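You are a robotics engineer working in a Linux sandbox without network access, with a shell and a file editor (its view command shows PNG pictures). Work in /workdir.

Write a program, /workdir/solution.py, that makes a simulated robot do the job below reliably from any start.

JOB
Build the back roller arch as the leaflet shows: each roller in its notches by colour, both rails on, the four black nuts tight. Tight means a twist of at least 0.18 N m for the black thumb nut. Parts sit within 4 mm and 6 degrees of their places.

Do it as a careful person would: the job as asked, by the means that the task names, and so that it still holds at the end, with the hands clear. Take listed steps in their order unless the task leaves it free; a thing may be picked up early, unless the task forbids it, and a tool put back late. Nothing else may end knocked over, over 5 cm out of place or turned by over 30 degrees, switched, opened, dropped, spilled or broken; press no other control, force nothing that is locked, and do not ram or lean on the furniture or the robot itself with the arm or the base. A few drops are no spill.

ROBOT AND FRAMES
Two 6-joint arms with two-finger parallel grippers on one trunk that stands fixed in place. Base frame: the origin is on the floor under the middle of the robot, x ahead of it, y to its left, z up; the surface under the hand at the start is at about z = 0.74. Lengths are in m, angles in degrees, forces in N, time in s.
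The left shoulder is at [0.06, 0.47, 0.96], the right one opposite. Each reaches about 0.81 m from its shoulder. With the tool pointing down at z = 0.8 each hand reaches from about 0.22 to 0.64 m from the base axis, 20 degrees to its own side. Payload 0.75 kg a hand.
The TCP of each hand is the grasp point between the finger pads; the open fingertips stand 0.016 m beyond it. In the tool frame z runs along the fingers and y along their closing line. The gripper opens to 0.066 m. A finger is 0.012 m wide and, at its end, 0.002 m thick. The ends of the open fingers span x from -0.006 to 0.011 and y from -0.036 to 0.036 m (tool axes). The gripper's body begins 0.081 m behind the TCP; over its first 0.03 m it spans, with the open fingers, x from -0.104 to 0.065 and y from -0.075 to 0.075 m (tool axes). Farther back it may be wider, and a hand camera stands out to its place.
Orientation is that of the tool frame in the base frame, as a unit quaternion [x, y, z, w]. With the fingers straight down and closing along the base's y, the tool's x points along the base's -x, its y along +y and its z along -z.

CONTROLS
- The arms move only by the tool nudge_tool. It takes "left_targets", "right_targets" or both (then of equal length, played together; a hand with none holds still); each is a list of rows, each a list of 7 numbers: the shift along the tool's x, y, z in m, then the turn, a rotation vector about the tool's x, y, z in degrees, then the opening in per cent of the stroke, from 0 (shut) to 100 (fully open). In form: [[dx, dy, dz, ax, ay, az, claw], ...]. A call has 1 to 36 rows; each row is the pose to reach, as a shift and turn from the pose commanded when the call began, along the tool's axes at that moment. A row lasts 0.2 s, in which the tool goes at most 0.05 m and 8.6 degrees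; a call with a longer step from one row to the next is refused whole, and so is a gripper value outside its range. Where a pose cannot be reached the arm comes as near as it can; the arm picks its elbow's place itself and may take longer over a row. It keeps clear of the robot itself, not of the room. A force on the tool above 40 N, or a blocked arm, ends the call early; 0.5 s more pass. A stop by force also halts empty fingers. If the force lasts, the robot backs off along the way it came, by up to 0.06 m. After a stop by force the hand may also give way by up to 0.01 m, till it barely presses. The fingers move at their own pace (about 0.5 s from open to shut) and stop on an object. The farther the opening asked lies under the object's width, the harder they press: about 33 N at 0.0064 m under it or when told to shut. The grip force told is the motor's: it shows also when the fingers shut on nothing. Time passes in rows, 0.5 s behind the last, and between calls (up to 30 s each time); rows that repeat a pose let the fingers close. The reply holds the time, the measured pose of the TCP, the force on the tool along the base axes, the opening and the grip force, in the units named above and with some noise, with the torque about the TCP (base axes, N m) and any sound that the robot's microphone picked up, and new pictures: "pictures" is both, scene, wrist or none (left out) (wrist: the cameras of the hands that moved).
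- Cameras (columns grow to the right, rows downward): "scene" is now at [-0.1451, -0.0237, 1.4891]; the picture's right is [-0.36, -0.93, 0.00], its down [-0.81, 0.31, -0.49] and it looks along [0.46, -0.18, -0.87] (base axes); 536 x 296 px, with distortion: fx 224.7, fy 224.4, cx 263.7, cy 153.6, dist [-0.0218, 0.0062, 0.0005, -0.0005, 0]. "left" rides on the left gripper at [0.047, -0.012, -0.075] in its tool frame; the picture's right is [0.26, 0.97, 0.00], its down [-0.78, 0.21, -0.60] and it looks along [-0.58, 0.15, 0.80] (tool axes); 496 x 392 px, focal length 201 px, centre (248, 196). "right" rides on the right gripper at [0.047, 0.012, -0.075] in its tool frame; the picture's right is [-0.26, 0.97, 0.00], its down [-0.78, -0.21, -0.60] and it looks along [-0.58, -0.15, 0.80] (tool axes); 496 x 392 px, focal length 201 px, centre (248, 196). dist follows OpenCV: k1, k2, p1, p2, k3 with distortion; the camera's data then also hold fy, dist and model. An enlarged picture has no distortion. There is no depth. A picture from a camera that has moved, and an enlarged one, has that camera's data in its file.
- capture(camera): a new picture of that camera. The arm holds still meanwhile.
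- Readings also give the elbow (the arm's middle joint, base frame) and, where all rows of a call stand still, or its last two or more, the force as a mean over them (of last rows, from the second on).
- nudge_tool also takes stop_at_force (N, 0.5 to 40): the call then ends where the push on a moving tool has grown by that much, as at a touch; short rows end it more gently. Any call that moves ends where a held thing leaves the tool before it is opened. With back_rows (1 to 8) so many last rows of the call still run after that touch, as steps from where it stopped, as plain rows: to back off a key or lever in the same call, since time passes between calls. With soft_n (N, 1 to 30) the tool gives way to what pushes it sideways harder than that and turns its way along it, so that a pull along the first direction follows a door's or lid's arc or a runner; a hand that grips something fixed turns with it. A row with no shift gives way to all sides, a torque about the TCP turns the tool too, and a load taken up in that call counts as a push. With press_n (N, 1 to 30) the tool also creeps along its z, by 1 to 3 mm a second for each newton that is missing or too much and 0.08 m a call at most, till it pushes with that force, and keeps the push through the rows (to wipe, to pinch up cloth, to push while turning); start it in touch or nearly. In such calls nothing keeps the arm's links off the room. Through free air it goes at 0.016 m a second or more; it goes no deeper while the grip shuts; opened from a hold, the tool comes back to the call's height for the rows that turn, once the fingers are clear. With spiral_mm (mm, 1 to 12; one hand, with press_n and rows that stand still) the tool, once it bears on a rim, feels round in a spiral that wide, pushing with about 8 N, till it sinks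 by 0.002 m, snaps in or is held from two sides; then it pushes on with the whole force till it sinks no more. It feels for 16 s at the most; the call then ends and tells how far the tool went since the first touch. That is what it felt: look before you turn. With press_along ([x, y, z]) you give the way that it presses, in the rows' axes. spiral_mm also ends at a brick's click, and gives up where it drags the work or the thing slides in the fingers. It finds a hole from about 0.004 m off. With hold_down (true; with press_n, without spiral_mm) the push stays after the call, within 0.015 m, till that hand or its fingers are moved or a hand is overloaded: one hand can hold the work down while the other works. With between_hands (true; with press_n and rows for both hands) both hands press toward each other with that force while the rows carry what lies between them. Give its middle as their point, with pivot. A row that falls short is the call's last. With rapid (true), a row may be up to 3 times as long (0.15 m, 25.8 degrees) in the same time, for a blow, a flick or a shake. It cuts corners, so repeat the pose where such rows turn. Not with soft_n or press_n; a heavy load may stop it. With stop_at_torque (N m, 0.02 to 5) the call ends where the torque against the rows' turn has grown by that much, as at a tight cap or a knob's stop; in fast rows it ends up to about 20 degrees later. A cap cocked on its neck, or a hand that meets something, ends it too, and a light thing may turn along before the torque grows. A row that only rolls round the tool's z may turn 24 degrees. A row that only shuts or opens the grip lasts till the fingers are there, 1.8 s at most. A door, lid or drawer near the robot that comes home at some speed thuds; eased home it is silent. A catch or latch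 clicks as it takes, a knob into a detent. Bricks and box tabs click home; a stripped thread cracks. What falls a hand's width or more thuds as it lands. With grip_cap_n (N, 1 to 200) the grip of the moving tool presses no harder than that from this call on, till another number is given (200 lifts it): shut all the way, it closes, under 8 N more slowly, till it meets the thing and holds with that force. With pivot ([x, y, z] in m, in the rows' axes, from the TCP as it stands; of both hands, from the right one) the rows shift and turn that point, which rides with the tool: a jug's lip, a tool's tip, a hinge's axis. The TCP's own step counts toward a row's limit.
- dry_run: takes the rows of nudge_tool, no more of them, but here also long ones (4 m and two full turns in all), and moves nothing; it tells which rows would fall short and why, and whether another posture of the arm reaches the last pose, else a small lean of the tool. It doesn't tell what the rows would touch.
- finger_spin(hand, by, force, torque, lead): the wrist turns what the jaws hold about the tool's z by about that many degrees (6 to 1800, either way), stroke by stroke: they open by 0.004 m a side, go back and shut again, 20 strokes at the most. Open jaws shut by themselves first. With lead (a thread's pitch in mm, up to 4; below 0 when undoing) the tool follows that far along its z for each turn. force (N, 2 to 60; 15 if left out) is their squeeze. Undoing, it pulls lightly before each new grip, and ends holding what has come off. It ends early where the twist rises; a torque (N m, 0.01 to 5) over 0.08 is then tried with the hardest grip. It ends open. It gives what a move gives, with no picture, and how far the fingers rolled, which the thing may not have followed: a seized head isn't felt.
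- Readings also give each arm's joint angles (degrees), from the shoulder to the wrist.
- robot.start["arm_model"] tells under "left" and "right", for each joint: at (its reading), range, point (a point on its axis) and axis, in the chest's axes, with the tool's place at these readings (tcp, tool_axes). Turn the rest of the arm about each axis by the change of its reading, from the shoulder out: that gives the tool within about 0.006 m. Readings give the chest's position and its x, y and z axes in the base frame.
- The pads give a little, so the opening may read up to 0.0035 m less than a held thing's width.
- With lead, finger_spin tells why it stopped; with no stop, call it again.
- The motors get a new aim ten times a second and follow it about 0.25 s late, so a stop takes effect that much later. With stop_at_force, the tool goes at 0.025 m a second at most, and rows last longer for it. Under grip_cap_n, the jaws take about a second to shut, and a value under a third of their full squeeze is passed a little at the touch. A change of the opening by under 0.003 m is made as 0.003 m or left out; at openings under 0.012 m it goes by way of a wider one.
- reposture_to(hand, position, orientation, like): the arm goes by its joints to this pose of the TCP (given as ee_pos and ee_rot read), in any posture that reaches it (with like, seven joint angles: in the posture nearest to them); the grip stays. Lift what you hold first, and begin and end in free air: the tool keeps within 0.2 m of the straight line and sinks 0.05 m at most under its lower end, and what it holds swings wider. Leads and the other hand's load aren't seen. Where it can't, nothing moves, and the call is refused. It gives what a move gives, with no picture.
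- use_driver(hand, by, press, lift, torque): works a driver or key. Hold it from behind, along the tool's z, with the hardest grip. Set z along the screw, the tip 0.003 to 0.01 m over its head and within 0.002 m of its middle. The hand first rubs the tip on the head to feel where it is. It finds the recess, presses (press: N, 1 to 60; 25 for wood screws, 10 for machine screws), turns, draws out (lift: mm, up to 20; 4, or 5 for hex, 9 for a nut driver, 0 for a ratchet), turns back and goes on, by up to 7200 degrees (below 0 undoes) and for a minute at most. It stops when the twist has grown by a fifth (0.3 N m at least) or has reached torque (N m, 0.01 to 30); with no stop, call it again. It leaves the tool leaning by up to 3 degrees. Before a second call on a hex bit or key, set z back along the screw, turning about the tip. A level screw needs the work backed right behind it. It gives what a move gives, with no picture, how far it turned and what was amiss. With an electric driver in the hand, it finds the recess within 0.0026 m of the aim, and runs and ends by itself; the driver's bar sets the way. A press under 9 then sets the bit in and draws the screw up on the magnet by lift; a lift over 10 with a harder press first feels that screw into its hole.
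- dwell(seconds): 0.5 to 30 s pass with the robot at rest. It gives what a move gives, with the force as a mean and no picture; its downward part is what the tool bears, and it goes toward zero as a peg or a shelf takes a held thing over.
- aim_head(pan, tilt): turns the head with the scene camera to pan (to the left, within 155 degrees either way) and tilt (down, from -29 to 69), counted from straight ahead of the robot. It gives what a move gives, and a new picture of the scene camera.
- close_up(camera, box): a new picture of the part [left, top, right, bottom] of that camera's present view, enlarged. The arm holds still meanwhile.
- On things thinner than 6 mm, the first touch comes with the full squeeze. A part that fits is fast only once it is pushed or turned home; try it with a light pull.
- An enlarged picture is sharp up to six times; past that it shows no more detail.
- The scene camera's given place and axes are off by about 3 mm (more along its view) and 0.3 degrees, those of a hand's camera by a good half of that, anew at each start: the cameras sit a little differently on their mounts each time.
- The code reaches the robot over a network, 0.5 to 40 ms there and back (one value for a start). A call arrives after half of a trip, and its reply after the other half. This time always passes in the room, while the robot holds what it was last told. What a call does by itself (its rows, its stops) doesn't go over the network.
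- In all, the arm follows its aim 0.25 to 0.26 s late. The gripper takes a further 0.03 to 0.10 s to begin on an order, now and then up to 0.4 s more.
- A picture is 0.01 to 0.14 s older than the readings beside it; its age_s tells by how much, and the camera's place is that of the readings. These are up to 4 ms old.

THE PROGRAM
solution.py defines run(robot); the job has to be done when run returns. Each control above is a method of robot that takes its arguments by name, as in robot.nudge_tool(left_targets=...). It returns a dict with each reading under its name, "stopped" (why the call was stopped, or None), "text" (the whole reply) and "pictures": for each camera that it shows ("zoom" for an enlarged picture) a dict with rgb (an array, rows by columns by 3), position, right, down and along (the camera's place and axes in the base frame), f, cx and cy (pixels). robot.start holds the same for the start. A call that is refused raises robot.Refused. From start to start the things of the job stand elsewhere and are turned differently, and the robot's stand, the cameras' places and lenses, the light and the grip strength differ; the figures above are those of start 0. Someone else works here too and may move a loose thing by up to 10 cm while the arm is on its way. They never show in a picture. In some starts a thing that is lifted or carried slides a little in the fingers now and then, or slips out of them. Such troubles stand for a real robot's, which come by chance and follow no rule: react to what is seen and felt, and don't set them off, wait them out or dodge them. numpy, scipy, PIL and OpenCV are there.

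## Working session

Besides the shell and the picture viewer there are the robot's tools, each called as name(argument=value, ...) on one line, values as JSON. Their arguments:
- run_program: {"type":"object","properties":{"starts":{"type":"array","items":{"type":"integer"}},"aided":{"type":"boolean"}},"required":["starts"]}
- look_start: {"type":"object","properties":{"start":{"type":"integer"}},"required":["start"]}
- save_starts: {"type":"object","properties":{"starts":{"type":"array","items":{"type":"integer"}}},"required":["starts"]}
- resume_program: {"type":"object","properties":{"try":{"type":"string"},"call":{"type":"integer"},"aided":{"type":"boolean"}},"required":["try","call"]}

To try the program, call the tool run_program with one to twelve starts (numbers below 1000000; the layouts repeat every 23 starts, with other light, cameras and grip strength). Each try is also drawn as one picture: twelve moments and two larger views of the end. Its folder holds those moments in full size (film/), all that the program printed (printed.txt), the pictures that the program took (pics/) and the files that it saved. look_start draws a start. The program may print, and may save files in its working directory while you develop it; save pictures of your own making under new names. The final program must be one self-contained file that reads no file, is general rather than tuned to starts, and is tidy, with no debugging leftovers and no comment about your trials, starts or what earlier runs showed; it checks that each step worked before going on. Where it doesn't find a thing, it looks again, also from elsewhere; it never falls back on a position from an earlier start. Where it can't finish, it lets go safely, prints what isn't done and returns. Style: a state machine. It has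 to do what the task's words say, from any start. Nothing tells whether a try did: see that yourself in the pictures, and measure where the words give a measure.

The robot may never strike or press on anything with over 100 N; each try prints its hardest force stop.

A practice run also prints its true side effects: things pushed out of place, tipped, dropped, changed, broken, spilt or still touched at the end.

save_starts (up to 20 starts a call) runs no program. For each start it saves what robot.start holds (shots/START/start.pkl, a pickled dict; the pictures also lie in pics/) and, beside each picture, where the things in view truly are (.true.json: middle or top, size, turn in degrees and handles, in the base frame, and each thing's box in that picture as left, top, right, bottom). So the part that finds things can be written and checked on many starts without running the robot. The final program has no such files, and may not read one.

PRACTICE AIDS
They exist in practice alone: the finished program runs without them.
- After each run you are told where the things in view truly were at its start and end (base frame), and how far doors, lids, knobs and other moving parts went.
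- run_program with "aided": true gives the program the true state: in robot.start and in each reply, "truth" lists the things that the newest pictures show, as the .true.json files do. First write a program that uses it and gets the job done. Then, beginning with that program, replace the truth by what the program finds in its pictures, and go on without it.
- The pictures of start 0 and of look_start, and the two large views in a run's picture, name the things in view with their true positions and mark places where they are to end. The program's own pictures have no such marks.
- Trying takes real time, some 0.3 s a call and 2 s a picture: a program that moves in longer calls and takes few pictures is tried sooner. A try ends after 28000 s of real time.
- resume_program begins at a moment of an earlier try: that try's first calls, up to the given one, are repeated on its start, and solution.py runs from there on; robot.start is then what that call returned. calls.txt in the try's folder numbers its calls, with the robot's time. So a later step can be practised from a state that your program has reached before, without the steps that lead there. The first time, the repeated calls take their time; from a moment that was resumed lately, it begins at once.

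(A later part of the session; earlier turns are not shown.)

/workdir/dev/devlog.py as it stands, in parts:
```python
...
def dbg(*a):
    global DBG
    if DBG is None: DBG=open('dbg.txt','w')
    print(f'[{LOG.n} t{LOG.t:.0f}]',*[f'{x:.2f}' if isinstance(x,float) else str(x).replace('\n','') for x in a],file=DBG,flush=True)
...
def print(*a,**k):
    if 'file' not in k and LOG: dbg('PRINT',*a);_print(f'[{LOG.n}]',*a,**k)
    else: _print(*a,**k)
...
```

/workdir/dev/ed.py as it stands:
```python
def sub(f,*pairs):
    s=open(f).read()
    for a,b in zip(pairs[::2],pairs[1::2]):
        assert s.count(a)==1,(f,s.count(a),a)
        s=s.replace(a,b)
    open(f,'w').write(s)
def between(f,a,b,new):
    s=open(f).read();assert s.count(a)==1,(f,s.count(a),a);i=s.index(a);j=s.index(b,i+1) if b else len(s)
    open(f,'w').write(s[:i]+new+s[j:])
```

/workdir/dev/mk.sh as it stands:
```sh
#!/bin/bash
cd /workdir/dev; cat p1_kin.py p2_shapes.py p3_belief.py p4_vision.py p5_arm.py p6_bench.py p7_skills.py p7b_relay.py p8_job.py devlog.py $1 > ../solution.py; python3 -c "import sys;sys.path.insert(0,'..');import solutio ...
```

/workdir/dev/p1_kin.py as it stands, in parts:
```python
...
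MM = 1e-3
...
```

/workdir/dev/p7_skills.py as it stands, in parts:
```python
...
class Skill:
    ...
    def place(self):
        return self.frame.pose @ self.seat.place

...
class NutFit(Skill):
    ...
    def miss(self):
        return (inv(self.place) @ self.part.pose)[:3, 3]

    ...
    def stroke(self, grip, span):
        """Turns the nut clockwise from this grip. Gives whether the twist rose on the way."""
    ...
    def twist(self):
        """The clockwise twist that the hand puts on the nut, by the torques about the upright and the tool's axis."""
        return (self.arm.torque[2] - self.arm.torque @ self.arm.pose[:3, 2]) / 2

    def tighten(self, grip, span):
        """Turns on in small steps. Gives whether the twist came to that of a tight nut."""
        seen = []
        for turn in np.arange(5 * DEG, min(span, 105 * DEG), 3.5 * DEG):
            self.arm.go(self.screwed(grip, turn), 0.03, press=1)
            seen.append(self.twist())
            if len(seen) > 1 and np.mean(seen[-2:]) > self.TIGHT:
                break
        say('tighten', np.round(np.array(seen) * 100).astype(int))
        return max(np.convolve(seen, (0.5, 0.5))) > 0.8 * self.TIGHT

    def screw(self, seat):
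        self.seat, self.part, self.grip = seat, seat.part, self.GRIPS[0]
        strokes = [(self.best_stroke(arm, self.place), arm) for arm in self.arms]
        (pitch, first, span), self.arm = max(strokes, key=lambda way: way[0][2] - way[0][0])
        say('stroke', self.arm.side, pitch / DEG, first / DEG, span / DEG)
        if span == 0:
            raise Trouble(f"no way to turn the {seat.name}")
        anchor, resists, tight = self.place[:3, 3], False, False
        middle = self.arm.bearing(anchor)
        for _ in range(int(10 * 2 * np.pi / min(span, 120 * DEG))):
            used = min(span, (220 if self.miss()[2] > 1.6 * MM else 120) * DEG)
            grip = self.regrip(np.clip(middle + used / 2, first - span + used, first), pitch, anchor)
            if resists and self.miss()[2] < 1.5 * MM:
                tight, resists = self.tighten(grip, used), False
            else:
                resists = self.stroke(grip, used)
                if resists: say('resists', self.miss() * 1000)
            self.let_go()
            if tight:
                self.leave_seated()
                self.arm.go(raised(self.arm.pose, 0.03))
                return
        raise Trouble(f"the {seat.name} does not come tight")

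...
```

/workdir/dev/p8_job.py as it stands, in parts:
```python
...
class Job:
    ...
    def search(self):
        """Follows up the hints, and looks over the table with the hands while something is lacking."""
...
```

resume_program(try="035_start1908", call=939, aided=true)

```text
start 1908: the program ran to its end; ended at 2779 s after 456 calls; force stops 0; side effects: none; picture: runs/037_start1908/film.png
truly, at the start (base frame, m): roller frame middle [0.557, -0.127, 0.771], turned -100.0 degrees; beige roller middle [0.372, -0.068, 0.768], turned -90.0 degrees; teal roller middle [0.37, -0.236, 0.768], turned -90.0 degrees; black roller middle [0.373, 0.044, 0.768], turned -90.0 degrees; black roller middle [0.371, -0.18, 0.768], turned -90.0 degrees; teal roller middle [0.372, -0.012, 0.768], turned -90.0 degrees; beige roller middle [0.371, -0.124, 0.768], turned -90.0 degrees; curved keeper rail middle [0.505, 0.1, 0.765], turned 0.0 degrees; curved keeper rail middle [0.499, -0.356, 0.765], turned -2.0 degrees; black thumb nut middle [0.403, 0.158, 0.747], turned 133.0 degrees; black thumb nut middle [0.613, 0.159, 0.747], turned -73.0 degrees; black thumb nut middle [0.439, -0.416, 0.747], turned 51.0 degrees; black thumb nut middle [0.552, -0.436, 0.747], turned 91.0 degrees; ribbed roller rest middle [0.372, -0.096, 0.745], turned -90.0 degrees; yellow plug middle [0.37, -0.518, 0.747], turned -90.0 degrees; blue plug middle [0.335, -0.518, 0.747], turned -90.0 degrees
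truly, at the end (base frame, m): roller frame middle [0.472, -0.102, 0.771], turned -85.0 degrees; beige roller middle [0.463, 0.017, 0.767], turned -85.0 degrees; teal roller middle [0.48, -0.174, 0.784], turned -85.0 degrees; black roller middle [0.47, -0.078, 0.793], turned -85.0 degrees; black roller middle [0.474, -0.126, 0.793], turned -85.0 degrees; teal roller middle [0.467, -0.031, 0.785], turned -85.0 degrees; beige roller middle [0.484, -0.222, 0.767], turned -85.0 degrees; curved keeper rail middle [0.416, -0.107, 0.785], turned -85.0 degrees; curved keeper rail middle [0.528, -0.097, 0.785], turned 95.0 degrees; black thumb nut middle [0.401, 0.057, 0.776], turned -149.0 degrees; black thumb nut middle [0.513, 0.067, 0.776], turned -48.0 degrees; black thumb nut middle [0.43, -0.272, 0.776], turned 98.0 degrees; black thumb nut middle [0.542, -0.262, 0.776], turned 13.0 degrees; ribbed roller rest middle [0.356, -0.097, 0.745], turned -85.0 degrees; blue plug middle [0.335, -0.518, 0.747], turned -90.0 degrees; yellow plug middle [0.37, -0.518, 0.747], turned -90.0 degrees
[0] near left nut left 0.0 59.796196649713394 220.0
[26]   undo -21@0 -10@0 -17@1 -26@1 -37@1 -32@4 -36@6 -26@9 -20@12 -23@14 -18@17 -18@19 -8@22 -9@25 -9@27 -3@30 -9@33 -6@35 -4@38 1@40
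[62] p1 F 15.9 dz -0.7 5@36 7@32 16@29 12@26 9@22 21@19 26@16 17@16 17@15 15@15 13@15 5@15 7@15 3@15 23@15 27@14 19@12 15@12 13@11 15@11 12@11 7@11 1@11 18@11 18@11 20@10 15@10 15@10 10@10
[83]   undo -23@11 -13@13 -17@16 -20@19 -15@21 -11@24 -16@26 -1@29 -9@32 -2@34 -4@36 -9@39 -2@42 -4@44 -4@47
[119] p3 F 17.3 dz -3.2 1@42 7@39 1@35 7@32 4@29 12@26 11@22 7@21 13@21 16@21 7@21 -6@20 10@20 14@19 17@17 9@16 13@15 10@15 9@15 0@15 7@15 5@15 12@15 17@15 22@13 16@12 20@12 26@11 9@11
[140]   undo -26@12 -22@14 -20@17 -16@20 -14@22 -10@25 -4@28 -10@30 -6@33 -1@35 -4@38
[177] p5 F 15.4 dz -13.6 9@33 14@30 7@27 11@23 12@21 8@17 13@14 11@11 12@8 12@4 7@1 18@0 17@-3 11@-4 10@-5 6@-5 9@-5 1@-6 -5@-6 -5@-6 2@-6 13@-6 10@-6 3@-6 21@-6 16@-6 4@-6 5@-6 9@-6
[207]   undo -24@-6 -33@-6 -37@-5 -45@-4 -45@-2 -35@0 -40@3 -34@5 -22@8 -30@10 -28@13 -25@16 -19@19 -17@21 -14@24 -7@26 -8@29 -10@32 -9@34 -5@37 -5@39 1@42
[247] p1x3 F 15.7 dz -0.9 8@37 2@34 6@30 5@27 12@24 15@21 16@18 12@17 16@17 13@17 6@17 9@17 2@16 11@16 23@16 20@14 20@12 14@12 20@12 7@12 11@11 0@11 5@11 13@11 14@11 17@11 15@10 15@10 10@10
[286] p1x3 F 16.2 dz -1.4 19@10 14@10 14@9 14@9 8@9 -4@9 16@9 18@9 28@9 18@8 18@8 9@8 12@8 6@8 6@8 9@8 19@8 25@7 18@7 12@7 12@7 5@7 7@7 5@7 13@7 19@6 26@6 19@6 13@6
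[321] p1x3 F 15.8 dz -1.2 25@5 15@5 14@5 10@5 11@5 9@5 2@5 9@5 15@5 26@4 21@4 22@4 18@4 10@4 9@4 9@4 10@4 19@3 20@3 23@3 16@3 13@3 13@2 10@2 6@2 11@2 17@2 17@2 15@2
[349]   undo -15@2 -13@2 -18@3 -18@3 -29@3 -32@4 -34@6 -23@9 -26@12 -27@14 -19@17 -17@19 -17@22 -13@25 -11@27 -3@30 -6@32 -1@35
[389] p3x2 F 13.6 dz -5.1 6@31 7@28 21@25 11@22 17@19 18@17 18@15 25@13 8@12 6@12 10@12 4@12 7@12 1@12 11@12 20@12 14@12 10@11 8@11 8@11 -3@11 5@11 2@11 4@11 15@11 12@11 14@10 10@10 -4@10
[428] p3x2 F 16.0 dz -5.3 7@10 11@10 9@10 6@10 2@10 -6@10 12@10 19@10 18@9 14@9 12@9 8@9 1@9 8@9 -2@9 12@9 17@8 14@8 8@8 9@8 12@8 13@8 2@8 2@8 12@8 16@8 15@8 10@8 14@8
[453]   undo -27@8 -26@10 -24@13 -22@15 -17@18 -19@21 -15@23 -12@26 -10@29 -12@31 -7@33 -7@36 -3@39 -11@41 -6@44 -3@46 -2@49
[455] frame [ 473.44 -100.96  740.84   -0.14    0.07   95.69]
[456] t 2778.7 cpu 8
```

```bash
cd /workdir/dev; cat > q22.py <<'EOF'
import glob,re,sys
for d in sorted(sum([glob.glob('../runs/%s*'%a) for a in sys.argv[1:]],[])):
    out=[]
    for l in open(d+'/dbg.txt'):
        if '] stroke ' in l: out.append('\n   ')
        m=re.search(r'regrip \[.*?\] \[(.*?)\]',l)
        if m: out.append('%.1f'%float(m[1].split()[2]))
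        if 'resists' in l: out.append('R')
        if 'tighten' in l: out.append('T')
    print(d[8:],' '.join(out))
EOF
python3 q22.py 035
```

```text
035_start1201 
    5.2 4.8 4.2 3.5 3.0 2.3 1.6 1.1 0.8 0.4 0.1 -0.0 -0.2 R -0.4 T 
    4.5 4.4 4.0 3.0 2.8 2.1 1.6 1.2 0.9 0.8 0.5 0.2 -0.1 0.1 R 0.2 T 
    5.5 4.9 4.7 4.3 3.8 3.3 2.9 2.5 2.4 2.1 1.6 1.4 1.1 0.8 R 0.7 T 0.4 -0.1 R -0.1 T 
    5.8 4.9 4.2 3.5 2.8 2.1 1.8 1.7 1.4 0.9 0.6 0.4 0.1 R -0.0 T
035_start1302 
    4.6 3.8 3.0 2.5 1.9 1.2 1.0 0.7 0.4 R 0.3 T 0.2 -0.2 -0.1 -0.4 -0.2 -0.3 R -0.3 T 
    6.3 5.7 5.2 4.8 3.9 3.2 2.6 2.0 1.3 1.0 0.5 R 0.2 T 
    6.2 5.5 5.3 4.5 3.6 3.3 2.9 2.2 1.6 0.7 0.2 R -0.1 T 
    5.1 4.4 3.7 3.0 2.4 1.6 1.3 1.1 0.7 0.4 0.1 -0.1 -0.3 -0.5 R -0.4 T
035_start1403 
    5.3 4.6 3.9 3.2 2.6 1.9 1.4 1.2 0.8 0.6 0.3 0.0 -0.3 R -0.3 T 
    5.6 5.0 4.6 4.0 3.3 2.9 2.0 1.4 1.1 0.8 0.6 0.2 R 0.2 T 0.2 R -0.1 T 
    5.6 4.9 4.2 3.6 2.9 2.1 2.0 1.3 1.0 0.8 0.7 0.5 R 0.2 T 
    6.2 5.5 5.2 4.9 4.5 4.2 3.9 3.6 3.3 3.0 2.6 2.3 1.8 1.6 1.2 0.9 0.6 0.2 0.1 0.0 0.1 R 0.1 T 0.0 R 0.0 T -0.4 R -0.2 T -0.1 R -0.1 T
035_start1504 
    4.7 4.3 3.5 2.8 2.2 1.8 1.2 0.6 0.1 -0.0 -0.4 -0.3 -0.6 R -0.6 T 
    5.8 5.3 4.8 4.1 3.5 2.8 2.0 1.2 0.9 0.6 0.3 -0.0 R 0.0 T 
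    6.0 5.1 4.5 4.0 3.4 2.9 2.2 1.4 0.7 0.4 -0.1 R -0.1 T 
    5.9 5.7 5.4 5.1 4.8 4.6 4.3 4.1 3.8 3.4 3.2 2.9 2.8 2.4 2.2 2.0 1.7 1.3 0.9 0.5 0.2 -0.1 -0.1 R -0.3 T
035_start1605 
    6.0 5.0 4.4 3.8 3.1 2.4 1.9 1.3 0.8 0.4 0.1 -0.1 R -0.2 T 
    5.6 4.8 4.2 3.5 2.8 2.0 1.9 1.5 1.1 0.9 0.8 0.4 -0.1 R 0.1 T 
    5.3 5.0 4.8 4.0 3.2 2.3 2.0 1.3 1.0 0.7 0.3 -0.1 R 0.1 T 
    5.6 5.2 4.6 4.0 3.4 2.6 2.0 1.4 0.9 0.7 0.4 0.1 R -0.2 T
035_start1706 
    6.0 5.3 4.2 3.4 2.5 1.9 1.1 0.6 0.2 -0.1 -0.2 -0.3 -0.5 R -0.5 T 
    4.9 4.7 4.2 3.7 2.8 2.3 1.4 0.9 0.7 0.2 -0.2 -0.3 -0.4 R -0.3 T 
    5.0 4.7 3.9 3.2 2.5 2.0 1.5 1.1 0.8 0.4 -0.1 0.0 -0.1 R 0.1 T 
    5.1 4.0 3.4 3.3 2.8 3.0 2.5 2.6 2.4 2.2 2.0 1.5 1.3 1.0 0.6 0.1 -0.0 -0.3 -0.5 -0.6 R -0.5 T
035_start1807 
    5.4 4.8 4.1 3.5 2.6 2.0 1.6 1.5 1.2 0.8 0.5 0.3 0.1 R -0.0 T 
    5.3 4.5 3.9 3.2 2.5 2.0 1.5 1.3 1.0 0.6 0.5 0.1 -0.1 -0.1 R -0.3 T 
    5.2 5.0 4.3 3.8 3.3 3.0 2.3 1.7 0.9 0.5 0.1 -0.0 R -0.0 T 
    5.2 4.3 3.8 3.2 2.8 2.2 1.6 1.0 0.8 0.6 0.3 -0.0 R -0.1 T
035_start1908 
    6.2 5.4 4.7 4.0 3.4 2.7 2.1 1.5 1.1 0.9 0.6 0.2 -0.1 -0.2 -0.2 R -0.6 T 
    4.8 4.4 4.0 3.5 3.0 2.1 1.6 1.3 1.0 0.6 0.3 0.1 -0.2 R -0.2 T 
    6.1 5.4 4.9 4.0 3.7 3.0 2.5 2.1 1.1 0.7 0.4 0.1 R -0.1 T 
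    5.4 4.9 4.7 4.3 3.9 3.5 3.1 2.9 2.5 2.2 1.8 1.5 1.2 0.8 0.5 0.2 -0.0 -0.1 R -0.2 T
035_start2009 
    6.0 5.2 4.5 3.8 3.0 2.3 1.7 1.0 0.7 0.4 0.0 -0.1 -0.4 R -0.3 T 
    5.7 5.2 5.0 4.5 4.2 3.8 3.5 3.0 2.6 2.1 1.9 1.5 1.1 0.8 0.5 0.2 0.0 -0.2 R -0.3 T 
    5.9 5.4 4.7 3.9 3.2 2.6 1.8 1.2 0.8 0.5 0.1 -0.2 R -0.1 T 
    6.5 5.6 4.7 4.3 3.5 2.9 2.2 1.5 0.9 0.7 0.3 0.1 R 0.1 T
035_start2110 
    4.7 4.7 4.1 3.4 2.7 2.1 1.4 1.1 0.5 0.2 -0.0 -0.3 -0.3 R -0.3 T 
    6.1 5.3 4.3 3.8 3.1 2.5 1.8 1.2 0.9 0.6 0.3 -0.3 -0.4 R -0.4 T 
    6.1 5.2 4.5 3.7 3.0 2.4 1.8 1.4 1.2 0.7 0.5 0.2 R 0.2 T 
    5.5 5.1 4.8 4.5 4.2 4.0 3.6 3.5 3.1 2.7 2.6 2.3 2.1 1.8 1.5 1.1 1.0 0.5 0.3 0.2 -0.1 R -0.3 T
035_start2211 
    4.6 4.1 3.6 3.0 2.4 1.7 1.0 0.7 0.5 0.2 0.0 -0.1 R -0.3 T -0.4 R -0.3 T 
    5.5 5.0 4.6 4.0 3.4 2.9 2.2 1.6 1.2 0.8 0.5 0.1 R 0.0 T 
    6.3 5.5 4.8 4.0 3.3 2.6 1.8 1.2 0.8 0.5 0.2 0.2 -0.1 R -0.2 T 
    6.2 5.6 5.1 4.4 3.7 3.3 2.7 1.8 1.3 1.0 0.7 0.2 R -0.0 T
035_start2312 
    5.4 4.7 4.0 3.2 2.7 2.0 1.3 0.9 0.6 0.2 0.0 -0.2 -0.4 R -0.5 T 
    5.4 4.8 4.3 3.5 2.9 2.2 1.1 1.1 0.8 0.4 0.1 -0.0 -0.2 -0.7 R -0.3 T 
    4.9 4.2 3.6 3.2 2.5 1.9 1.3 1.0 0.7 0.5 0.1 0.0 -0.1 R -0.1 T 
    4.9 4.6 4.2 4.0 3.6 3.3 2.6 2.5 2.3 1.9 1.7 1.3 1.1 0.9 0.4 0.1 -0.6 -0.2 -0.3 R -0.4 T
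```

```bash
cd /workdir/dev; cat > edit13.py <<'EOF'
from ed import *
sub('p7_skills.py',
'''        """Turns on in small steps. Gives whether the twist came to that of a tight nut."""
''','''        """Turns on in small steps till the nut is tight or the stroke ends. Gives the greatest twist."""
''',
'''        return max(np.convolve(seen, (0.5, 0.5))) > 0.8 * self.TIGHT
''','''        return max(np.convolve(seen, (0.5, 0.5)))

    def tight(self, twists):
        """Fingers that slip round the knob still take it on a little, so three lesser twists do as well as one."""
        return max(twists, default=0) > 0.8 * self.TIGHT or np.greater(twists, 0.65 * self.TIGHT).sum() > 2
''',
'''        anchor, resists, tight = self.place[:3, 3], False, False
''','''        anchor, resists, low_strokes, twists = self.place[:3, 3], False, 0, []
''',
'''            if resists and self.miss()[2] < 1.5 * MM:
                tight, resists = self.tighten(grip, used), False
            else:
                resists = self.stroke(grip, used)
''','''            if (resists or low_strokes > 7) and self.miss()[2] < 1.5 * MM:
                twists.append(self.tighten(grip, used))
                resists = twists[-1] > 0.5 * self.TIGHT
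            else:
                resists = self.stroke(grip, used)
                low_strokes += self.miss()[2] < 0.3 * MM
''',
'''            if tight:
''','''            if self.tight(twists):
''')
EOF
python3 edit13.py; ./mk.sh; cat x_drop.py; cat p4_vision.py p3_belief.py; sed -n 1,60p p2_shapes.py
```

```text
DROPS={}
_carry=Skill.carry
def carry(s,*stops):
    if not DROPS:
        rng=np.random.default_rng(int(np.asarray(LOG.start['pictures']['scene']['rgb']).sum()))
        DROPS.update(rng=rng,RollerFit=list(rng.permutation([1,1,0,0,0,0,0])),RailFit=list(rng.permutation([1,0])),NutFit=list(rng.permutation([1,0,0,0])))
    todo=DROPS.get(type(s).__name__)
    if todo and todo.pop():
        arm=s.arm;share=DROPS['rng'].uniform(.1,.95)
        def follow(path,*a,**k):
            del arm.follow
            arm.follow(path[:max(1,int(share*len(path)))]);at=(s.part.pose[:3,3]*1000).round()
            arm.set_claw(arm.gap+.012,3);arm.set_claw(0,3)
            print('DROP',s.part.name,round(share,2),at,'in frame',(inv(s.frame.pose)@s.part.pose)[:3,3].round(3)*1000)
            raise Stopped('dropped')
        arm.follow=follow
    return _carry(s,*stops)
Skill.carry=carry
# ---------------------------------------------------------------- pictures

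def ramp(x, low, high):
    return np.clip((x - low) / (high - low), 0, 1)


# How well a pixel fits each colour, from its lightness, warmth and greenness (logarithms, against the table's).
COLOURS = {
    "wood": lambda light, warm, green: ramp(warm, 0.2, 0.4) * ramp(green, -0.025, 0.01),
    "beige": lambda light, warm, green: ramp(warm, 0.15, 0.3) * ramp(green, -0.025, 0.01) * ramp(light, -0.7, 0.1),
    "brown": lambda light, warm, green: ramp(warm, 0.12, 0.3) * ramp(green, 0.005, -0.025),
    "teal": lambda light, warm, green: ramp(warm, -0.3, -0.55),
    "black": lambda light, warm, green: ramp(light, -0.15, -0.8) * ramp(np.abs(warm + 0.1), 0.35, 0.18),
}


class View:
    """A picture without distortion and the camera that took it."""

    def __init__(self, picture, camera, hand=None):
        self.camera, self.hand, self.maps = camera, hand, {}
        self.f, self.centre = picture["f"], np.array([picture["cx"], picture["cy"]])
        rgb = picture["rgb"].astype(np.float32)
        self.size = np.array(rgb.shape[1::-1])
        logs = np.log(cv2.GaussianBlur(rgb, (0, 0), 0.8) + 4)
        self.tones = logs @ np.float32([[1 / 3, 1, -0.5], [1 / 3, 0, 1], [1 / 3, -1, -0.5]])
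        table = self.table_tone()
        self.tones -= table
        levels = 140 * np.log(cv2.GaussianBlur(rgb, (0, 0), 0.7) / float(np.exp(table[0])) + 0.4)
        grey = levels @ np.float32([0.3, 0.55, 0.15])
        self.layers = np.dstack([grey, 1.4 * (levels[..., 0] - grey), 1.4 * (levels[..., 2] - grey)])

    def project(self, points):
        return points[..., :2] / np.maximum(points[..., 2:], 1e-3) * self.f + self.centre

    def rays(self, pixels):
        return np.c_[(pixels - self.centre) / self.f, np.ones(len(pixels))]

    def on_level(self, pixels, z):
        """Where these pixels' rays meet a level plane."""
        place = self.camera.pose
        rays = self.rays(pixels) @ place[:3, :3].T
        return place[:3, 3] + rays * ((z - place[2, 3]) / np.minimum(rays[:, 2], -1e-6))[:, None]

    def shows(self, points):
        """Which points (camera axes) fall within the picture and clear of the camera's own fingers."""
        pixels = self.project(points)
        shown = (points[:, 2] > 0.02) & (pixels > 3).all(1) & (pixels < self.size - 3).all(1)
        if self.hand:
            mount = self.camera.mean
            shown &= ~self.hand.hides(mount[:3, 3], apply(mount, points), 0.5 * MM)
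        return shown

    def sample(self, image, pixels):
        at = np.clip(pixels, 0, self.size - 1).astype(int)
        return image[..., at[..., 1], at[..., 0]]

    def table_tone(self):
        pixels = RANDOM.random((2500, 2)) * self.size
        hits = self.on_level(pixels, TABLE_Z)
        likely = (np.abs(hits[:, 0] - 0.55) < 0.22) & (np.abs(hits[:, 1]) < 0.5) & self.shows(self.rays(pixels))
        tones = self.sample(self.tones.transpose(2, 0, 1), pixels[likely] if likely.sum() > 50 else pixels).T
        tint = np.abs(tones[:, 1] - 0.12)
        grey = tones[tint <= max(0.12, np.percentile(tint, 30))]
        return np.median(grey[grey[:, 0] >= np.percentile(grey[:, 0], 30)], axis=0)

    def colour(self, name):
        return COLOURS[name](*self.tones.transpose(2, 0, 1))

    def covered(self, things):
        """The pixels that the fingers or these shapes at their places take up."""
        columns, rows = (np.arange(1.5, size + 1.5, 3) for size in self.size)
        rays, place = self.rays(grid(rows, columns)[:, ::-1]), self.camera.pose
        taken = ~self.shows(rays)
        for shape, at in things:
            taken |= shape.hides(apply(inv(at), place[:3, 3]), apply(inv(at) @ place, 2 * rays), 1.5 * MM)
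        return np.kron(taken.reshape(len(rows), -1), np.ones((3, 3), bool))[:self.size[1], :self.size[0]]

    def edge_maps(self, colour):
        """For eight directions across an edge, how clear an edge lies near each pixel next to that colour."""
        near = cv2.dilate(self.colour(colour), np.ones((5, 5)))
        across, down = (cv2.Sobel(self.layers, -1, *order) / 8 for order in ((1, 0), (0, 1)))
        xx, xy, yy = (across ** 2).sum(-1), (across * down).sum(-1), (down ** 2).sum(-1)
        power = [np.sqrt(np.abs(xx * np.cos(a) ** 2 + xy * np.sin(2 * a) + yy * np.sin(a) ** 2))
                 for a in np.arange(8) * np.pi / 8]
        return np.array([cv2.GaussianBlur(np.tanh(np.maximum(power[k] - 1.5 * power[k - 4], 0) / 6) * near, (0, 0), 1.8)
                         for k in range(8)])

    def nearest_edges(self, pixels, normals, sigma):
        """How far along each normal the likeliest edge lies, and how clear it is."""
        reach = int(2.5 * sigma.max()) + 2
        steps = np.arange(-reach, reach + 0.1, 0.5)
        at = pixels[:, None] + normals[:, None] * steps[:, None] - 0.5
        aside = (normals[:, ::-1] * (-1, 1))[:, None]
        profile = sum(cv2.remap(self.layers, np.float32(at + k * aside), None, cv2.INTER_LINEAR,
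                                borderMode=cv2.BORDER_REPLICATE) for k in (-1, 0, 1)) / 3
        slope = np.linalg.norm(profile[:, 2:] - profile[:, :-2], axis=-1)
        before, here, after = slope[:, :-2], slope[:, 1:-1], slope[:, 2:]
        score = (here >= before) * (here > after) * np.tanh(here / 10) * np.exp(-0.5 * (steps[2:-2] / sigma[:, None]) ** 2)
        best = np.arange(len(score)), score.argmax(1)
        a, b, c = before[best], here[best], after[best]
        offsets = steps[2:-2][best[1]] + np.clip(0.25 * (a - c) / np.minimum(a - 2 * b + c, -1e-6), -0.5, 0.5)
        return offsets, ramp(b, 2, 9) * (score[best] > 0.02)


class Fit:
    """Fits a shape's edges to a picture, from a guess of its pose (camera axes) with a covariance."""

    def __init__(self, view, shape, colour, guess, cov, covers):
        self.view, self.guess, self.prior = view, guess, np.linalg.inv(cov)
        self.shape, self.covers = shape, covers
        self.pose, self.cov, self.quality, self.count = guess, cov, 0.0, 0
        self.choose_edges(guess)
        pixels, normals, slopes, _, shown = self.project(guess)
        if shown.sum() < 12:
            return
        doubt = np.percentile(np.sqrt(np.einsum("nij,jk,nik->n", slopes[shown], cov, slopes[shown])), 80)
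        starts = [guess]
        if doubt > 3:
            starts += self.likely_starts(colour, pixels[shown], normals[shown], slopes[shown] @ np.linalg.cholesky(cov))
        best = max((self.refine(start, min(doubt, 3.5), 5) for start in starts), key=lambda result: result[0])[1]
        self.choose_edges(best)
        _, self.pose, self.cov, self.quality, self.count = self.refine(best, 1.2, 3)
        self.tint = self.coloured(colour)

    def uncovered(self, eye, points):
        seen = np.ones(len(points), bool)
        for shape, from_own in self.covers:
            seen[seen] = ~shape.hides(apply(from_own, eye), apply(from_own, points[seen]), 0.6 * MM)
        return seen

    def coloured(self, colour):
        """How well the part's colour shows where it should."""
        spots = apply(self.pose, self.shape.spots[self.uncovered(inv(self.pose)[:3, 3], self.shape.spots)])
        pixels = self.view.project(spots[self.view.shows(spots)])
        fits = COLOURS[colour](*self.view.sample(self.view.tones.transpose(2, 0, 1), pixels))
        return fits.mean() if len(fits) > 3 else 1.0

    def choose_edges(self, place):
        eye = inv(place)[:3, 3]
        edges = self.shape.edges(eye / MM)
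        points = edges[:, :3] * MM
        seen = np.abs(self.view.project(apply(place, points)) - self.view.size / 2) < self.view.size / 2 + 25
        edges, points = edges[seen.all(1)], points[seen.all(1)]
        seen = ~self.shape.hides(eye, points, -0.45 * MM)
        seen[seen] = self.uncovered(eye, points[seen])
        self.points, self.tangents = points[seen], edges[seen, 3:]

    def project(self, place):
        """The edge points' pixels, normals, motions with the pose, and pixels to a m, and which are shown."""
        points = apply(place, self.points)
        scale = self.view.f / np.maximum(points[:, 2], 0.01)
        by_shift = (place[:2, :3] - points[:, :2, None] / np.maximum(points[:, 2:, None], 0.01) * place[2, :3])
        by_shift *= scale[:, None, None]
        slopes = np.concatenate([by_shift, np.cross(self.points[:, None], by_shift)], axis=2)
        normals = unit(np.einsum("nij,nj->ni", by_shift, self.tangents))[:, ::-1] * (-1, 1)
        return self.view.project(points), normals, slopes, scale, self.view.shows(points)

    def likely_starts(self, colour, pixels, normals, slopes):
        """Tries many poses within the doubt against the picture's edges."""
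        if colour not in self.view.maps:
            self.view.maps[colour] = self.view.edge_maps(colour)
        maps = self.view.maps[colour]
        some = RANDOM.permutation(len(pixels))[:130]
        pixels, slopes = pixels[some], slopes[some].reshape(-1, 6)
        ways = np.round(np.arctan2(normals[some, 1], normals[some, 0]) / np.pi * 8).astype(int) % 8

        def score(trials):
            at = np.clip(pixels + (trials @ slopes.T).reshape(len(trials), -1, 2), 0, self.view.size - 1).astype(int)
            return maps[ways, at[..., 1], at[..., 0]].mean(1) * np.exp(-0.012 * (trials ** 2).sum(1))

        trials = RANDOM.normal(size=(4000, 6)) * 1.3
        trials = trials[np.argsort(-score(trials))[:60]]
        fine = np.linalg.cholesky(np.linalg.inv(slopes.T @ slopes / len(pixels) / 2.5 ** 2 + 4 * np.eye(6)))
        trials, scores = climb(trials, score, fine, 10)
        kept = distinct(trials, scores, lambda a, b: np.sqrt(np.mean((slopes @ (a - b)) ** 2)) > 2.5, 3)
        return [self.guess @ untwist(np.linalg.cholesky(np.linalg.inv(self.prior)) @ trial) for trial in kept]

    def refine(self, place, doubt, rounds):
        for done in range(rounds):
            pixels, normals, slopes, scale, shown = self.project(place)
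            if shown.sum() < 12:
                return 0.0, place, self.cov, 0.0, 0
            pixels, normals, slopes, scale = pixels[shown], normals[shown], slopes[shown], scale[shown]
            noise = np.hypot(0.45, 0.2 * MM * scale)
            sigma = np.hypot(1.6 * noise, doubt * 0.6 ** done)
            offsets, clear = self.view.nearest_edges(pixels, normals, sigma)
            slopes = np.einsum("ni,nij->nj", normals, slopes)
            strayed, step = twist(inv(self.guess) @ place), np.zeros(6)
            for inner in range(4):
                misses = offsets - slopes @ step
                weights = clear / (1 + (misses / sigma * (1 + 0.4 * inner)) ** 2) / noise ** 2 * min(1, 60 / len(clear))
                information = slopes.T @ (slopes * weights[:, None]) + self.prior
                step = np.linalg.solve(information, slopes.T @ (weights * offsets) - self.prior @ strayed)
            place = place @ untwist(step)
        quality = np.mean(clear * np.exp(-0.5 * ((offsets - slopes @ step) / (1.6 * noise)) ** 2))
        merit = quality * np.exp(-0.008 * (strayed + step) @ self.prior @ (strayed + step))
        return merit, place, np.linalg.inv(information), quality, len(clear)


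def climb(trials, score, steps, rounds):
    """Improves each trial by random steps that shrink."""
    scores = score(trials)
    for done in range(rounds):
        moved = trials + RANDOM.normal(size=(6,) + trials.shape) @ steps.T * 0.87 ** done
        pool = np.concatenate([trials[None], moved])
        marks = np.vstack([scores, score(moved.reshape(-1, trials.shape[1])).reshape(6, -1)])
        best = marks.argmax(0), np.arange(len(trials))
        trials, scores = pool[best], marks[best]
    return trials, scores


def distinct(trials, scores, differ, count):
    kept = []
    for trial in trials[np.argsort(-scores)]:
        if len(kept) < count and all(differ(trial, other) for other in kept):
            kept.append(trial)
    return kept


def hunt(view, shape, fits, count, tumbled):
    """Poses at which the pixels' fits are high within the shape's outline and low round it, the likeliest first.

    A trial is x, y, a lift off the table, and yaw, roll and pitch.
    """
    pixels = np.argwhere(fits > 0.6)[:, ::-1] + 0.5
    hits = view.on_level(pixels, shape.REST_Z + 0.01)
    pixels = pixels[(np.abs(hits[:, 0] - 0.55) < 0.3) & (np.abs(hits[:, 1]) < 0.6)]
    if len(pixels) < 10:
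        return []
    to_camera, eye, smooth = inv(view.camera.pose), view.camera.pose[:3, 3], cv2.GaussianBlur(fits, (0, 0), 1)
    outmost = shape.corners[ConvexHull(shape.corners).vertices]
    skin, ways = shape.skin

    def placed(trials):
        turns = Rotation.from_euler("ZXY", trials[:, 3:]).as_matrix()
        heights = shape.REST_Z + np.abs(trials[:, 2]) + outmost[:, 2].min() - (turns[:, 2] @ outmost.T).min(1)
        return np.c_[trials[:, :2], heights], turns

    def shown(points, origins, turns):
        at = view.project(points @ (to_camera[:3, :3] @ turns).transpose(0, 2, 1) + apply(to_camera, origins)[:, None])
        return np.where(((at > 0) & (at < view.size)).all(-1), view.sample(smooth, at), 0.4)

    def score(trials):
        at = placed(trials)
        outline = np.abs(np.einsum("ni,nij->nj", unit(eye - at[0]), at[1]) @ ways.T) < 0.4
        contrast = 0.5 * shown(skin - 3 * MM * ways, *at) - 0.7 * shown(skin + 4 * MM * ways, *at)
        return 0.5 * shown(shape.spots, *at).mean(1) + (contrast * outline).sum(1) / outline.sum(1) - np.abs(trials[:, 2])

    trials = np.zeros((24000 if tumbled else 8000, 6))
    trials[:, 3] = RANDOM.random(len(trials)) * 2 * np.pi
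    if tumbled:
        tumbles = RANDOM.choice(shape.TUMBLES, len(trials)) * DEG
        trials[:, 4:] = RANDOM.normal(tumbles[:, :2], tumbles[:, 2:])
        trials[:, 2] = np.maximum(0, RANDOM.uniform(-0.1, 0.065, len(trials)))
    origins, turns = placed(trials)
    spots = origins + np.einsum("nij,nj->ni", turns, RANDOM.choice(shape.spots, len(trials)))
    trials[:, :2] = (view.on_level(RANDOM.choice(pixels, len(trials)), spots[:, 2]) - spots)[:, :2]
    trials = trials[np.argsort(-shown(shape.spots, *placed(trials)).mean(1))[:len(trials) // 4]]
    size = np.abs(shape.spots).max(0)
    turn = 0.004 / np.maximum(size, 0.02)
    steps = np.r_[0.004, 0.004, 0.004 * tumbled, turn.min(), turn[1] * tumbled, turn[0] * tumbled * (shape is not ROLLER)]
    trials = trials[np.argsort(-score(trials))]
    cells = np.round(trials[:, :2] / 0.03) @ (1, 1000)
    crowded = np.tril(cells[:1500, None] == cells[:1500]).sum(1) > (60 if tumbled else 15)
    trials, scores = climb(trials[:1500][~crowded][:300], score, np.diag(steps), 12)
    places = np.array([pose(*at) for at in zip(*placed(trials))])
    return distinct(places[scores > 0.35], scores[scores > 0.35], shape.differs, count)

# ---------------------------------------------------------------- what is known of the poses

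def spread(shift, turn, about=np.eye(4)):
    """The covariance of a pose, from deviations in mm and degrees (one value or three) in the axes of about."""
    root = adjoint(about) * np.r_[np.broadcast_to(shift, 3) * MM, np.broadcast_to(turn, 3) * DEG]
    return root @ root.T


class Belief:
    """One Kalman filter over the errors of the arms and cameras and the poses of the parts."""

    def __init__(self):
        self.cov = np.zeros((0, 0))
        self.members = []

    def add(self, member, doubt):
        first = len(self.cov)
        self.cov = np.pad(self.cov, (0, len(doubt)))
        self.cov[first:, first:] = doubt
        self.members.append(member)
        return slice(first, len(self.cov))

    def snapshot(self):
        return self.cov.copy(), [member.mean.copy() for member in self.members]

    def restore(self, snapshot):
        self.cov = snapshot[0].copy()
        for member, mean in zip(self.members, snapshot[1]):
            member.mean = mean.copy()

    def fade(self, slot, kept, doubt):
        """Keeps a share of what is known of a slot and adds fresh doubt."""
        self.cov[slot] *= kept
        self.cov[:, slot] *= kept
        self.cov[slot, slot] += doubt

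    def relative(self, a, b):
        """The pose of b as seen from a, and how it hangs on the state."""
        (pose_a, slopes_a), (pose_b, slopes_b) = a.state(), b.state()
        return inv(pose_a) @ pose_b, adjoint(inv(pose_b)) @ (slopes_b - slopes_a)

    def expect(self, a, b):
        mean, slopes = self.relative(a, b)
        return mean, slopes @ self.cov @ slopes.T

    def learn(self, a, b, mean, cov):
        """Takes in a better estimate of the pose of b as seen from a."""
        _, slopes = self.relative(a, b)
        before = slopes @ self.cov @ slopes.T
        gain = np.linalg.solve(before, slopes @ self.cov).T
        self.cov -= gain @ (before - cov) @ gain.T
        self.cov = (self.cov + self.cov.T) / 2
        for _ in range(3):
            step = gain @ twist(inv(self.relative(a, b)[0]) @ mean)
            for member in self.members:
                member.correct(step[member.slot])


class Body:
    """A pose in doubt that rides on a parent (None for the room)."""

    def __init__(self, belief, doubt, mean=np.eye(4), parent=None):
        self.belief, self.mean, self.parent = belief, mean, parent
        self.slot = belief.add(self, doubt)

    @property
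    def pose(self):
        return self.parent.pose @ self.mean if self.parent else self.mean

    def state(self):
        base, slopes = self.parent.state() if self.parent else (np.eye(4), np.zeros((6, len(self.belief.cov))))
        slopes[:, self.slot] = adjoint(base @ self.mean)
        return base @ self.mean, slopes

    def correct(self, step):
        self.mean = self.mean @ untwist(step)

    def put(self, place, doubt, parent=None):
        """Forgets what was known and takes this pose in the base frame instead."""
        self.parent, self.mean = parent, inv(parent.pose) @ place if parent else place
        self.belief.fade(self.slot, 0, doubt)

    def loosen(self, doubt):
        self.belief.fade(self.slot, 1, doubt)


def camera_pose(picture):
    axes = Rotation.from_matrix(np.c_[picture["right"], picture["down"], picture["along"]])
    return pose(picture["position"], axes.as_matrix())


# ---------------------------------------------------------------- shapes of the parts (drawn in mm)

def line(a, b, count):
    """Points along an edge, each followed by its tangent."""
    a, b = np.array(a, float), np.array(b, float)
    share = ((np.arange(count) + 0.5) / count * 0.8 + 0.1)[:, None]
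    return np.hstack([a + share * (b - a), np.tile(unit(b - a), (count, 1))])


def ring(centre, axis, radius, count):
    first = unit(np.cross(axis, (0.6, 0.64, 0.48)))
    second = np.cross(unit(axis), first)
    angle = np.arange(count)[:, None] * 2 * np.pi / count
    return np.hstack([centre + radius * (np.cos(angle) * first + np.sin(angle) * second),
                      np.cos(angle) * second - np.sin(angle) * first])


def flanks(a, b, radius, eye, count):
    """The outline of a rod as seen from the eye."""
    a, b = np.array(a, float), np.array(b, float)
    along = unit(b - a)
    out = eye - a - along * ((eye - a) @ along)
    near = min(radius / (np.linalg.norm(out) + 1e-9), 0.99)
    sides = [radius * (near * unit(out) + k * np.sqrt(1 - near ** 2) * np.cross(along, unit(out))) for k in (1, -1)]
    return np.vstack([line(a + side, b + side, count) for side in sides])


def horizon(centre, radius, eye, count):
    """The outline of a ball as seen from the eye."""
    out = eye - centre
    near = min(radius / np.linalg.norm(out), 0.99)
    return ring(centre + radius * near * unit(out), out, radius * np.sqrt(1 - near ** 2), count)


def fourfold(edges):
    return np.vstack([np.vstack(edges) * [u, v, 1, u, v, 1] for u in (1, -1) for v in (1, -1)])


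def solid(points):
    """The convex body round these points, in m."""
    return ConvexHull(np.array(points, float) * MM)


def box(xs, ys, zs):
    return solid(list(itertools.product(xs, ys, zs)))


def rod(a, b, radius):
    return solid(np.vstack([ring(end, np.subtract(b, a), radius, 10)[:, :3] for end in (a, b)]))


def arc(u):
    """How far the arch stands above its flat ends."""
    rise, half = 41.5, 148.4
    radius = (half ** 2 + rise ** 2) / (2 * rise)
    return np.maximum(0, rise - radius + np.sqrt(radius ** 2 - np.square(u)))


def arc_edge(start, end, v, base, count):
    edge = line((start, v, 0), (end, v, 0), count)
```

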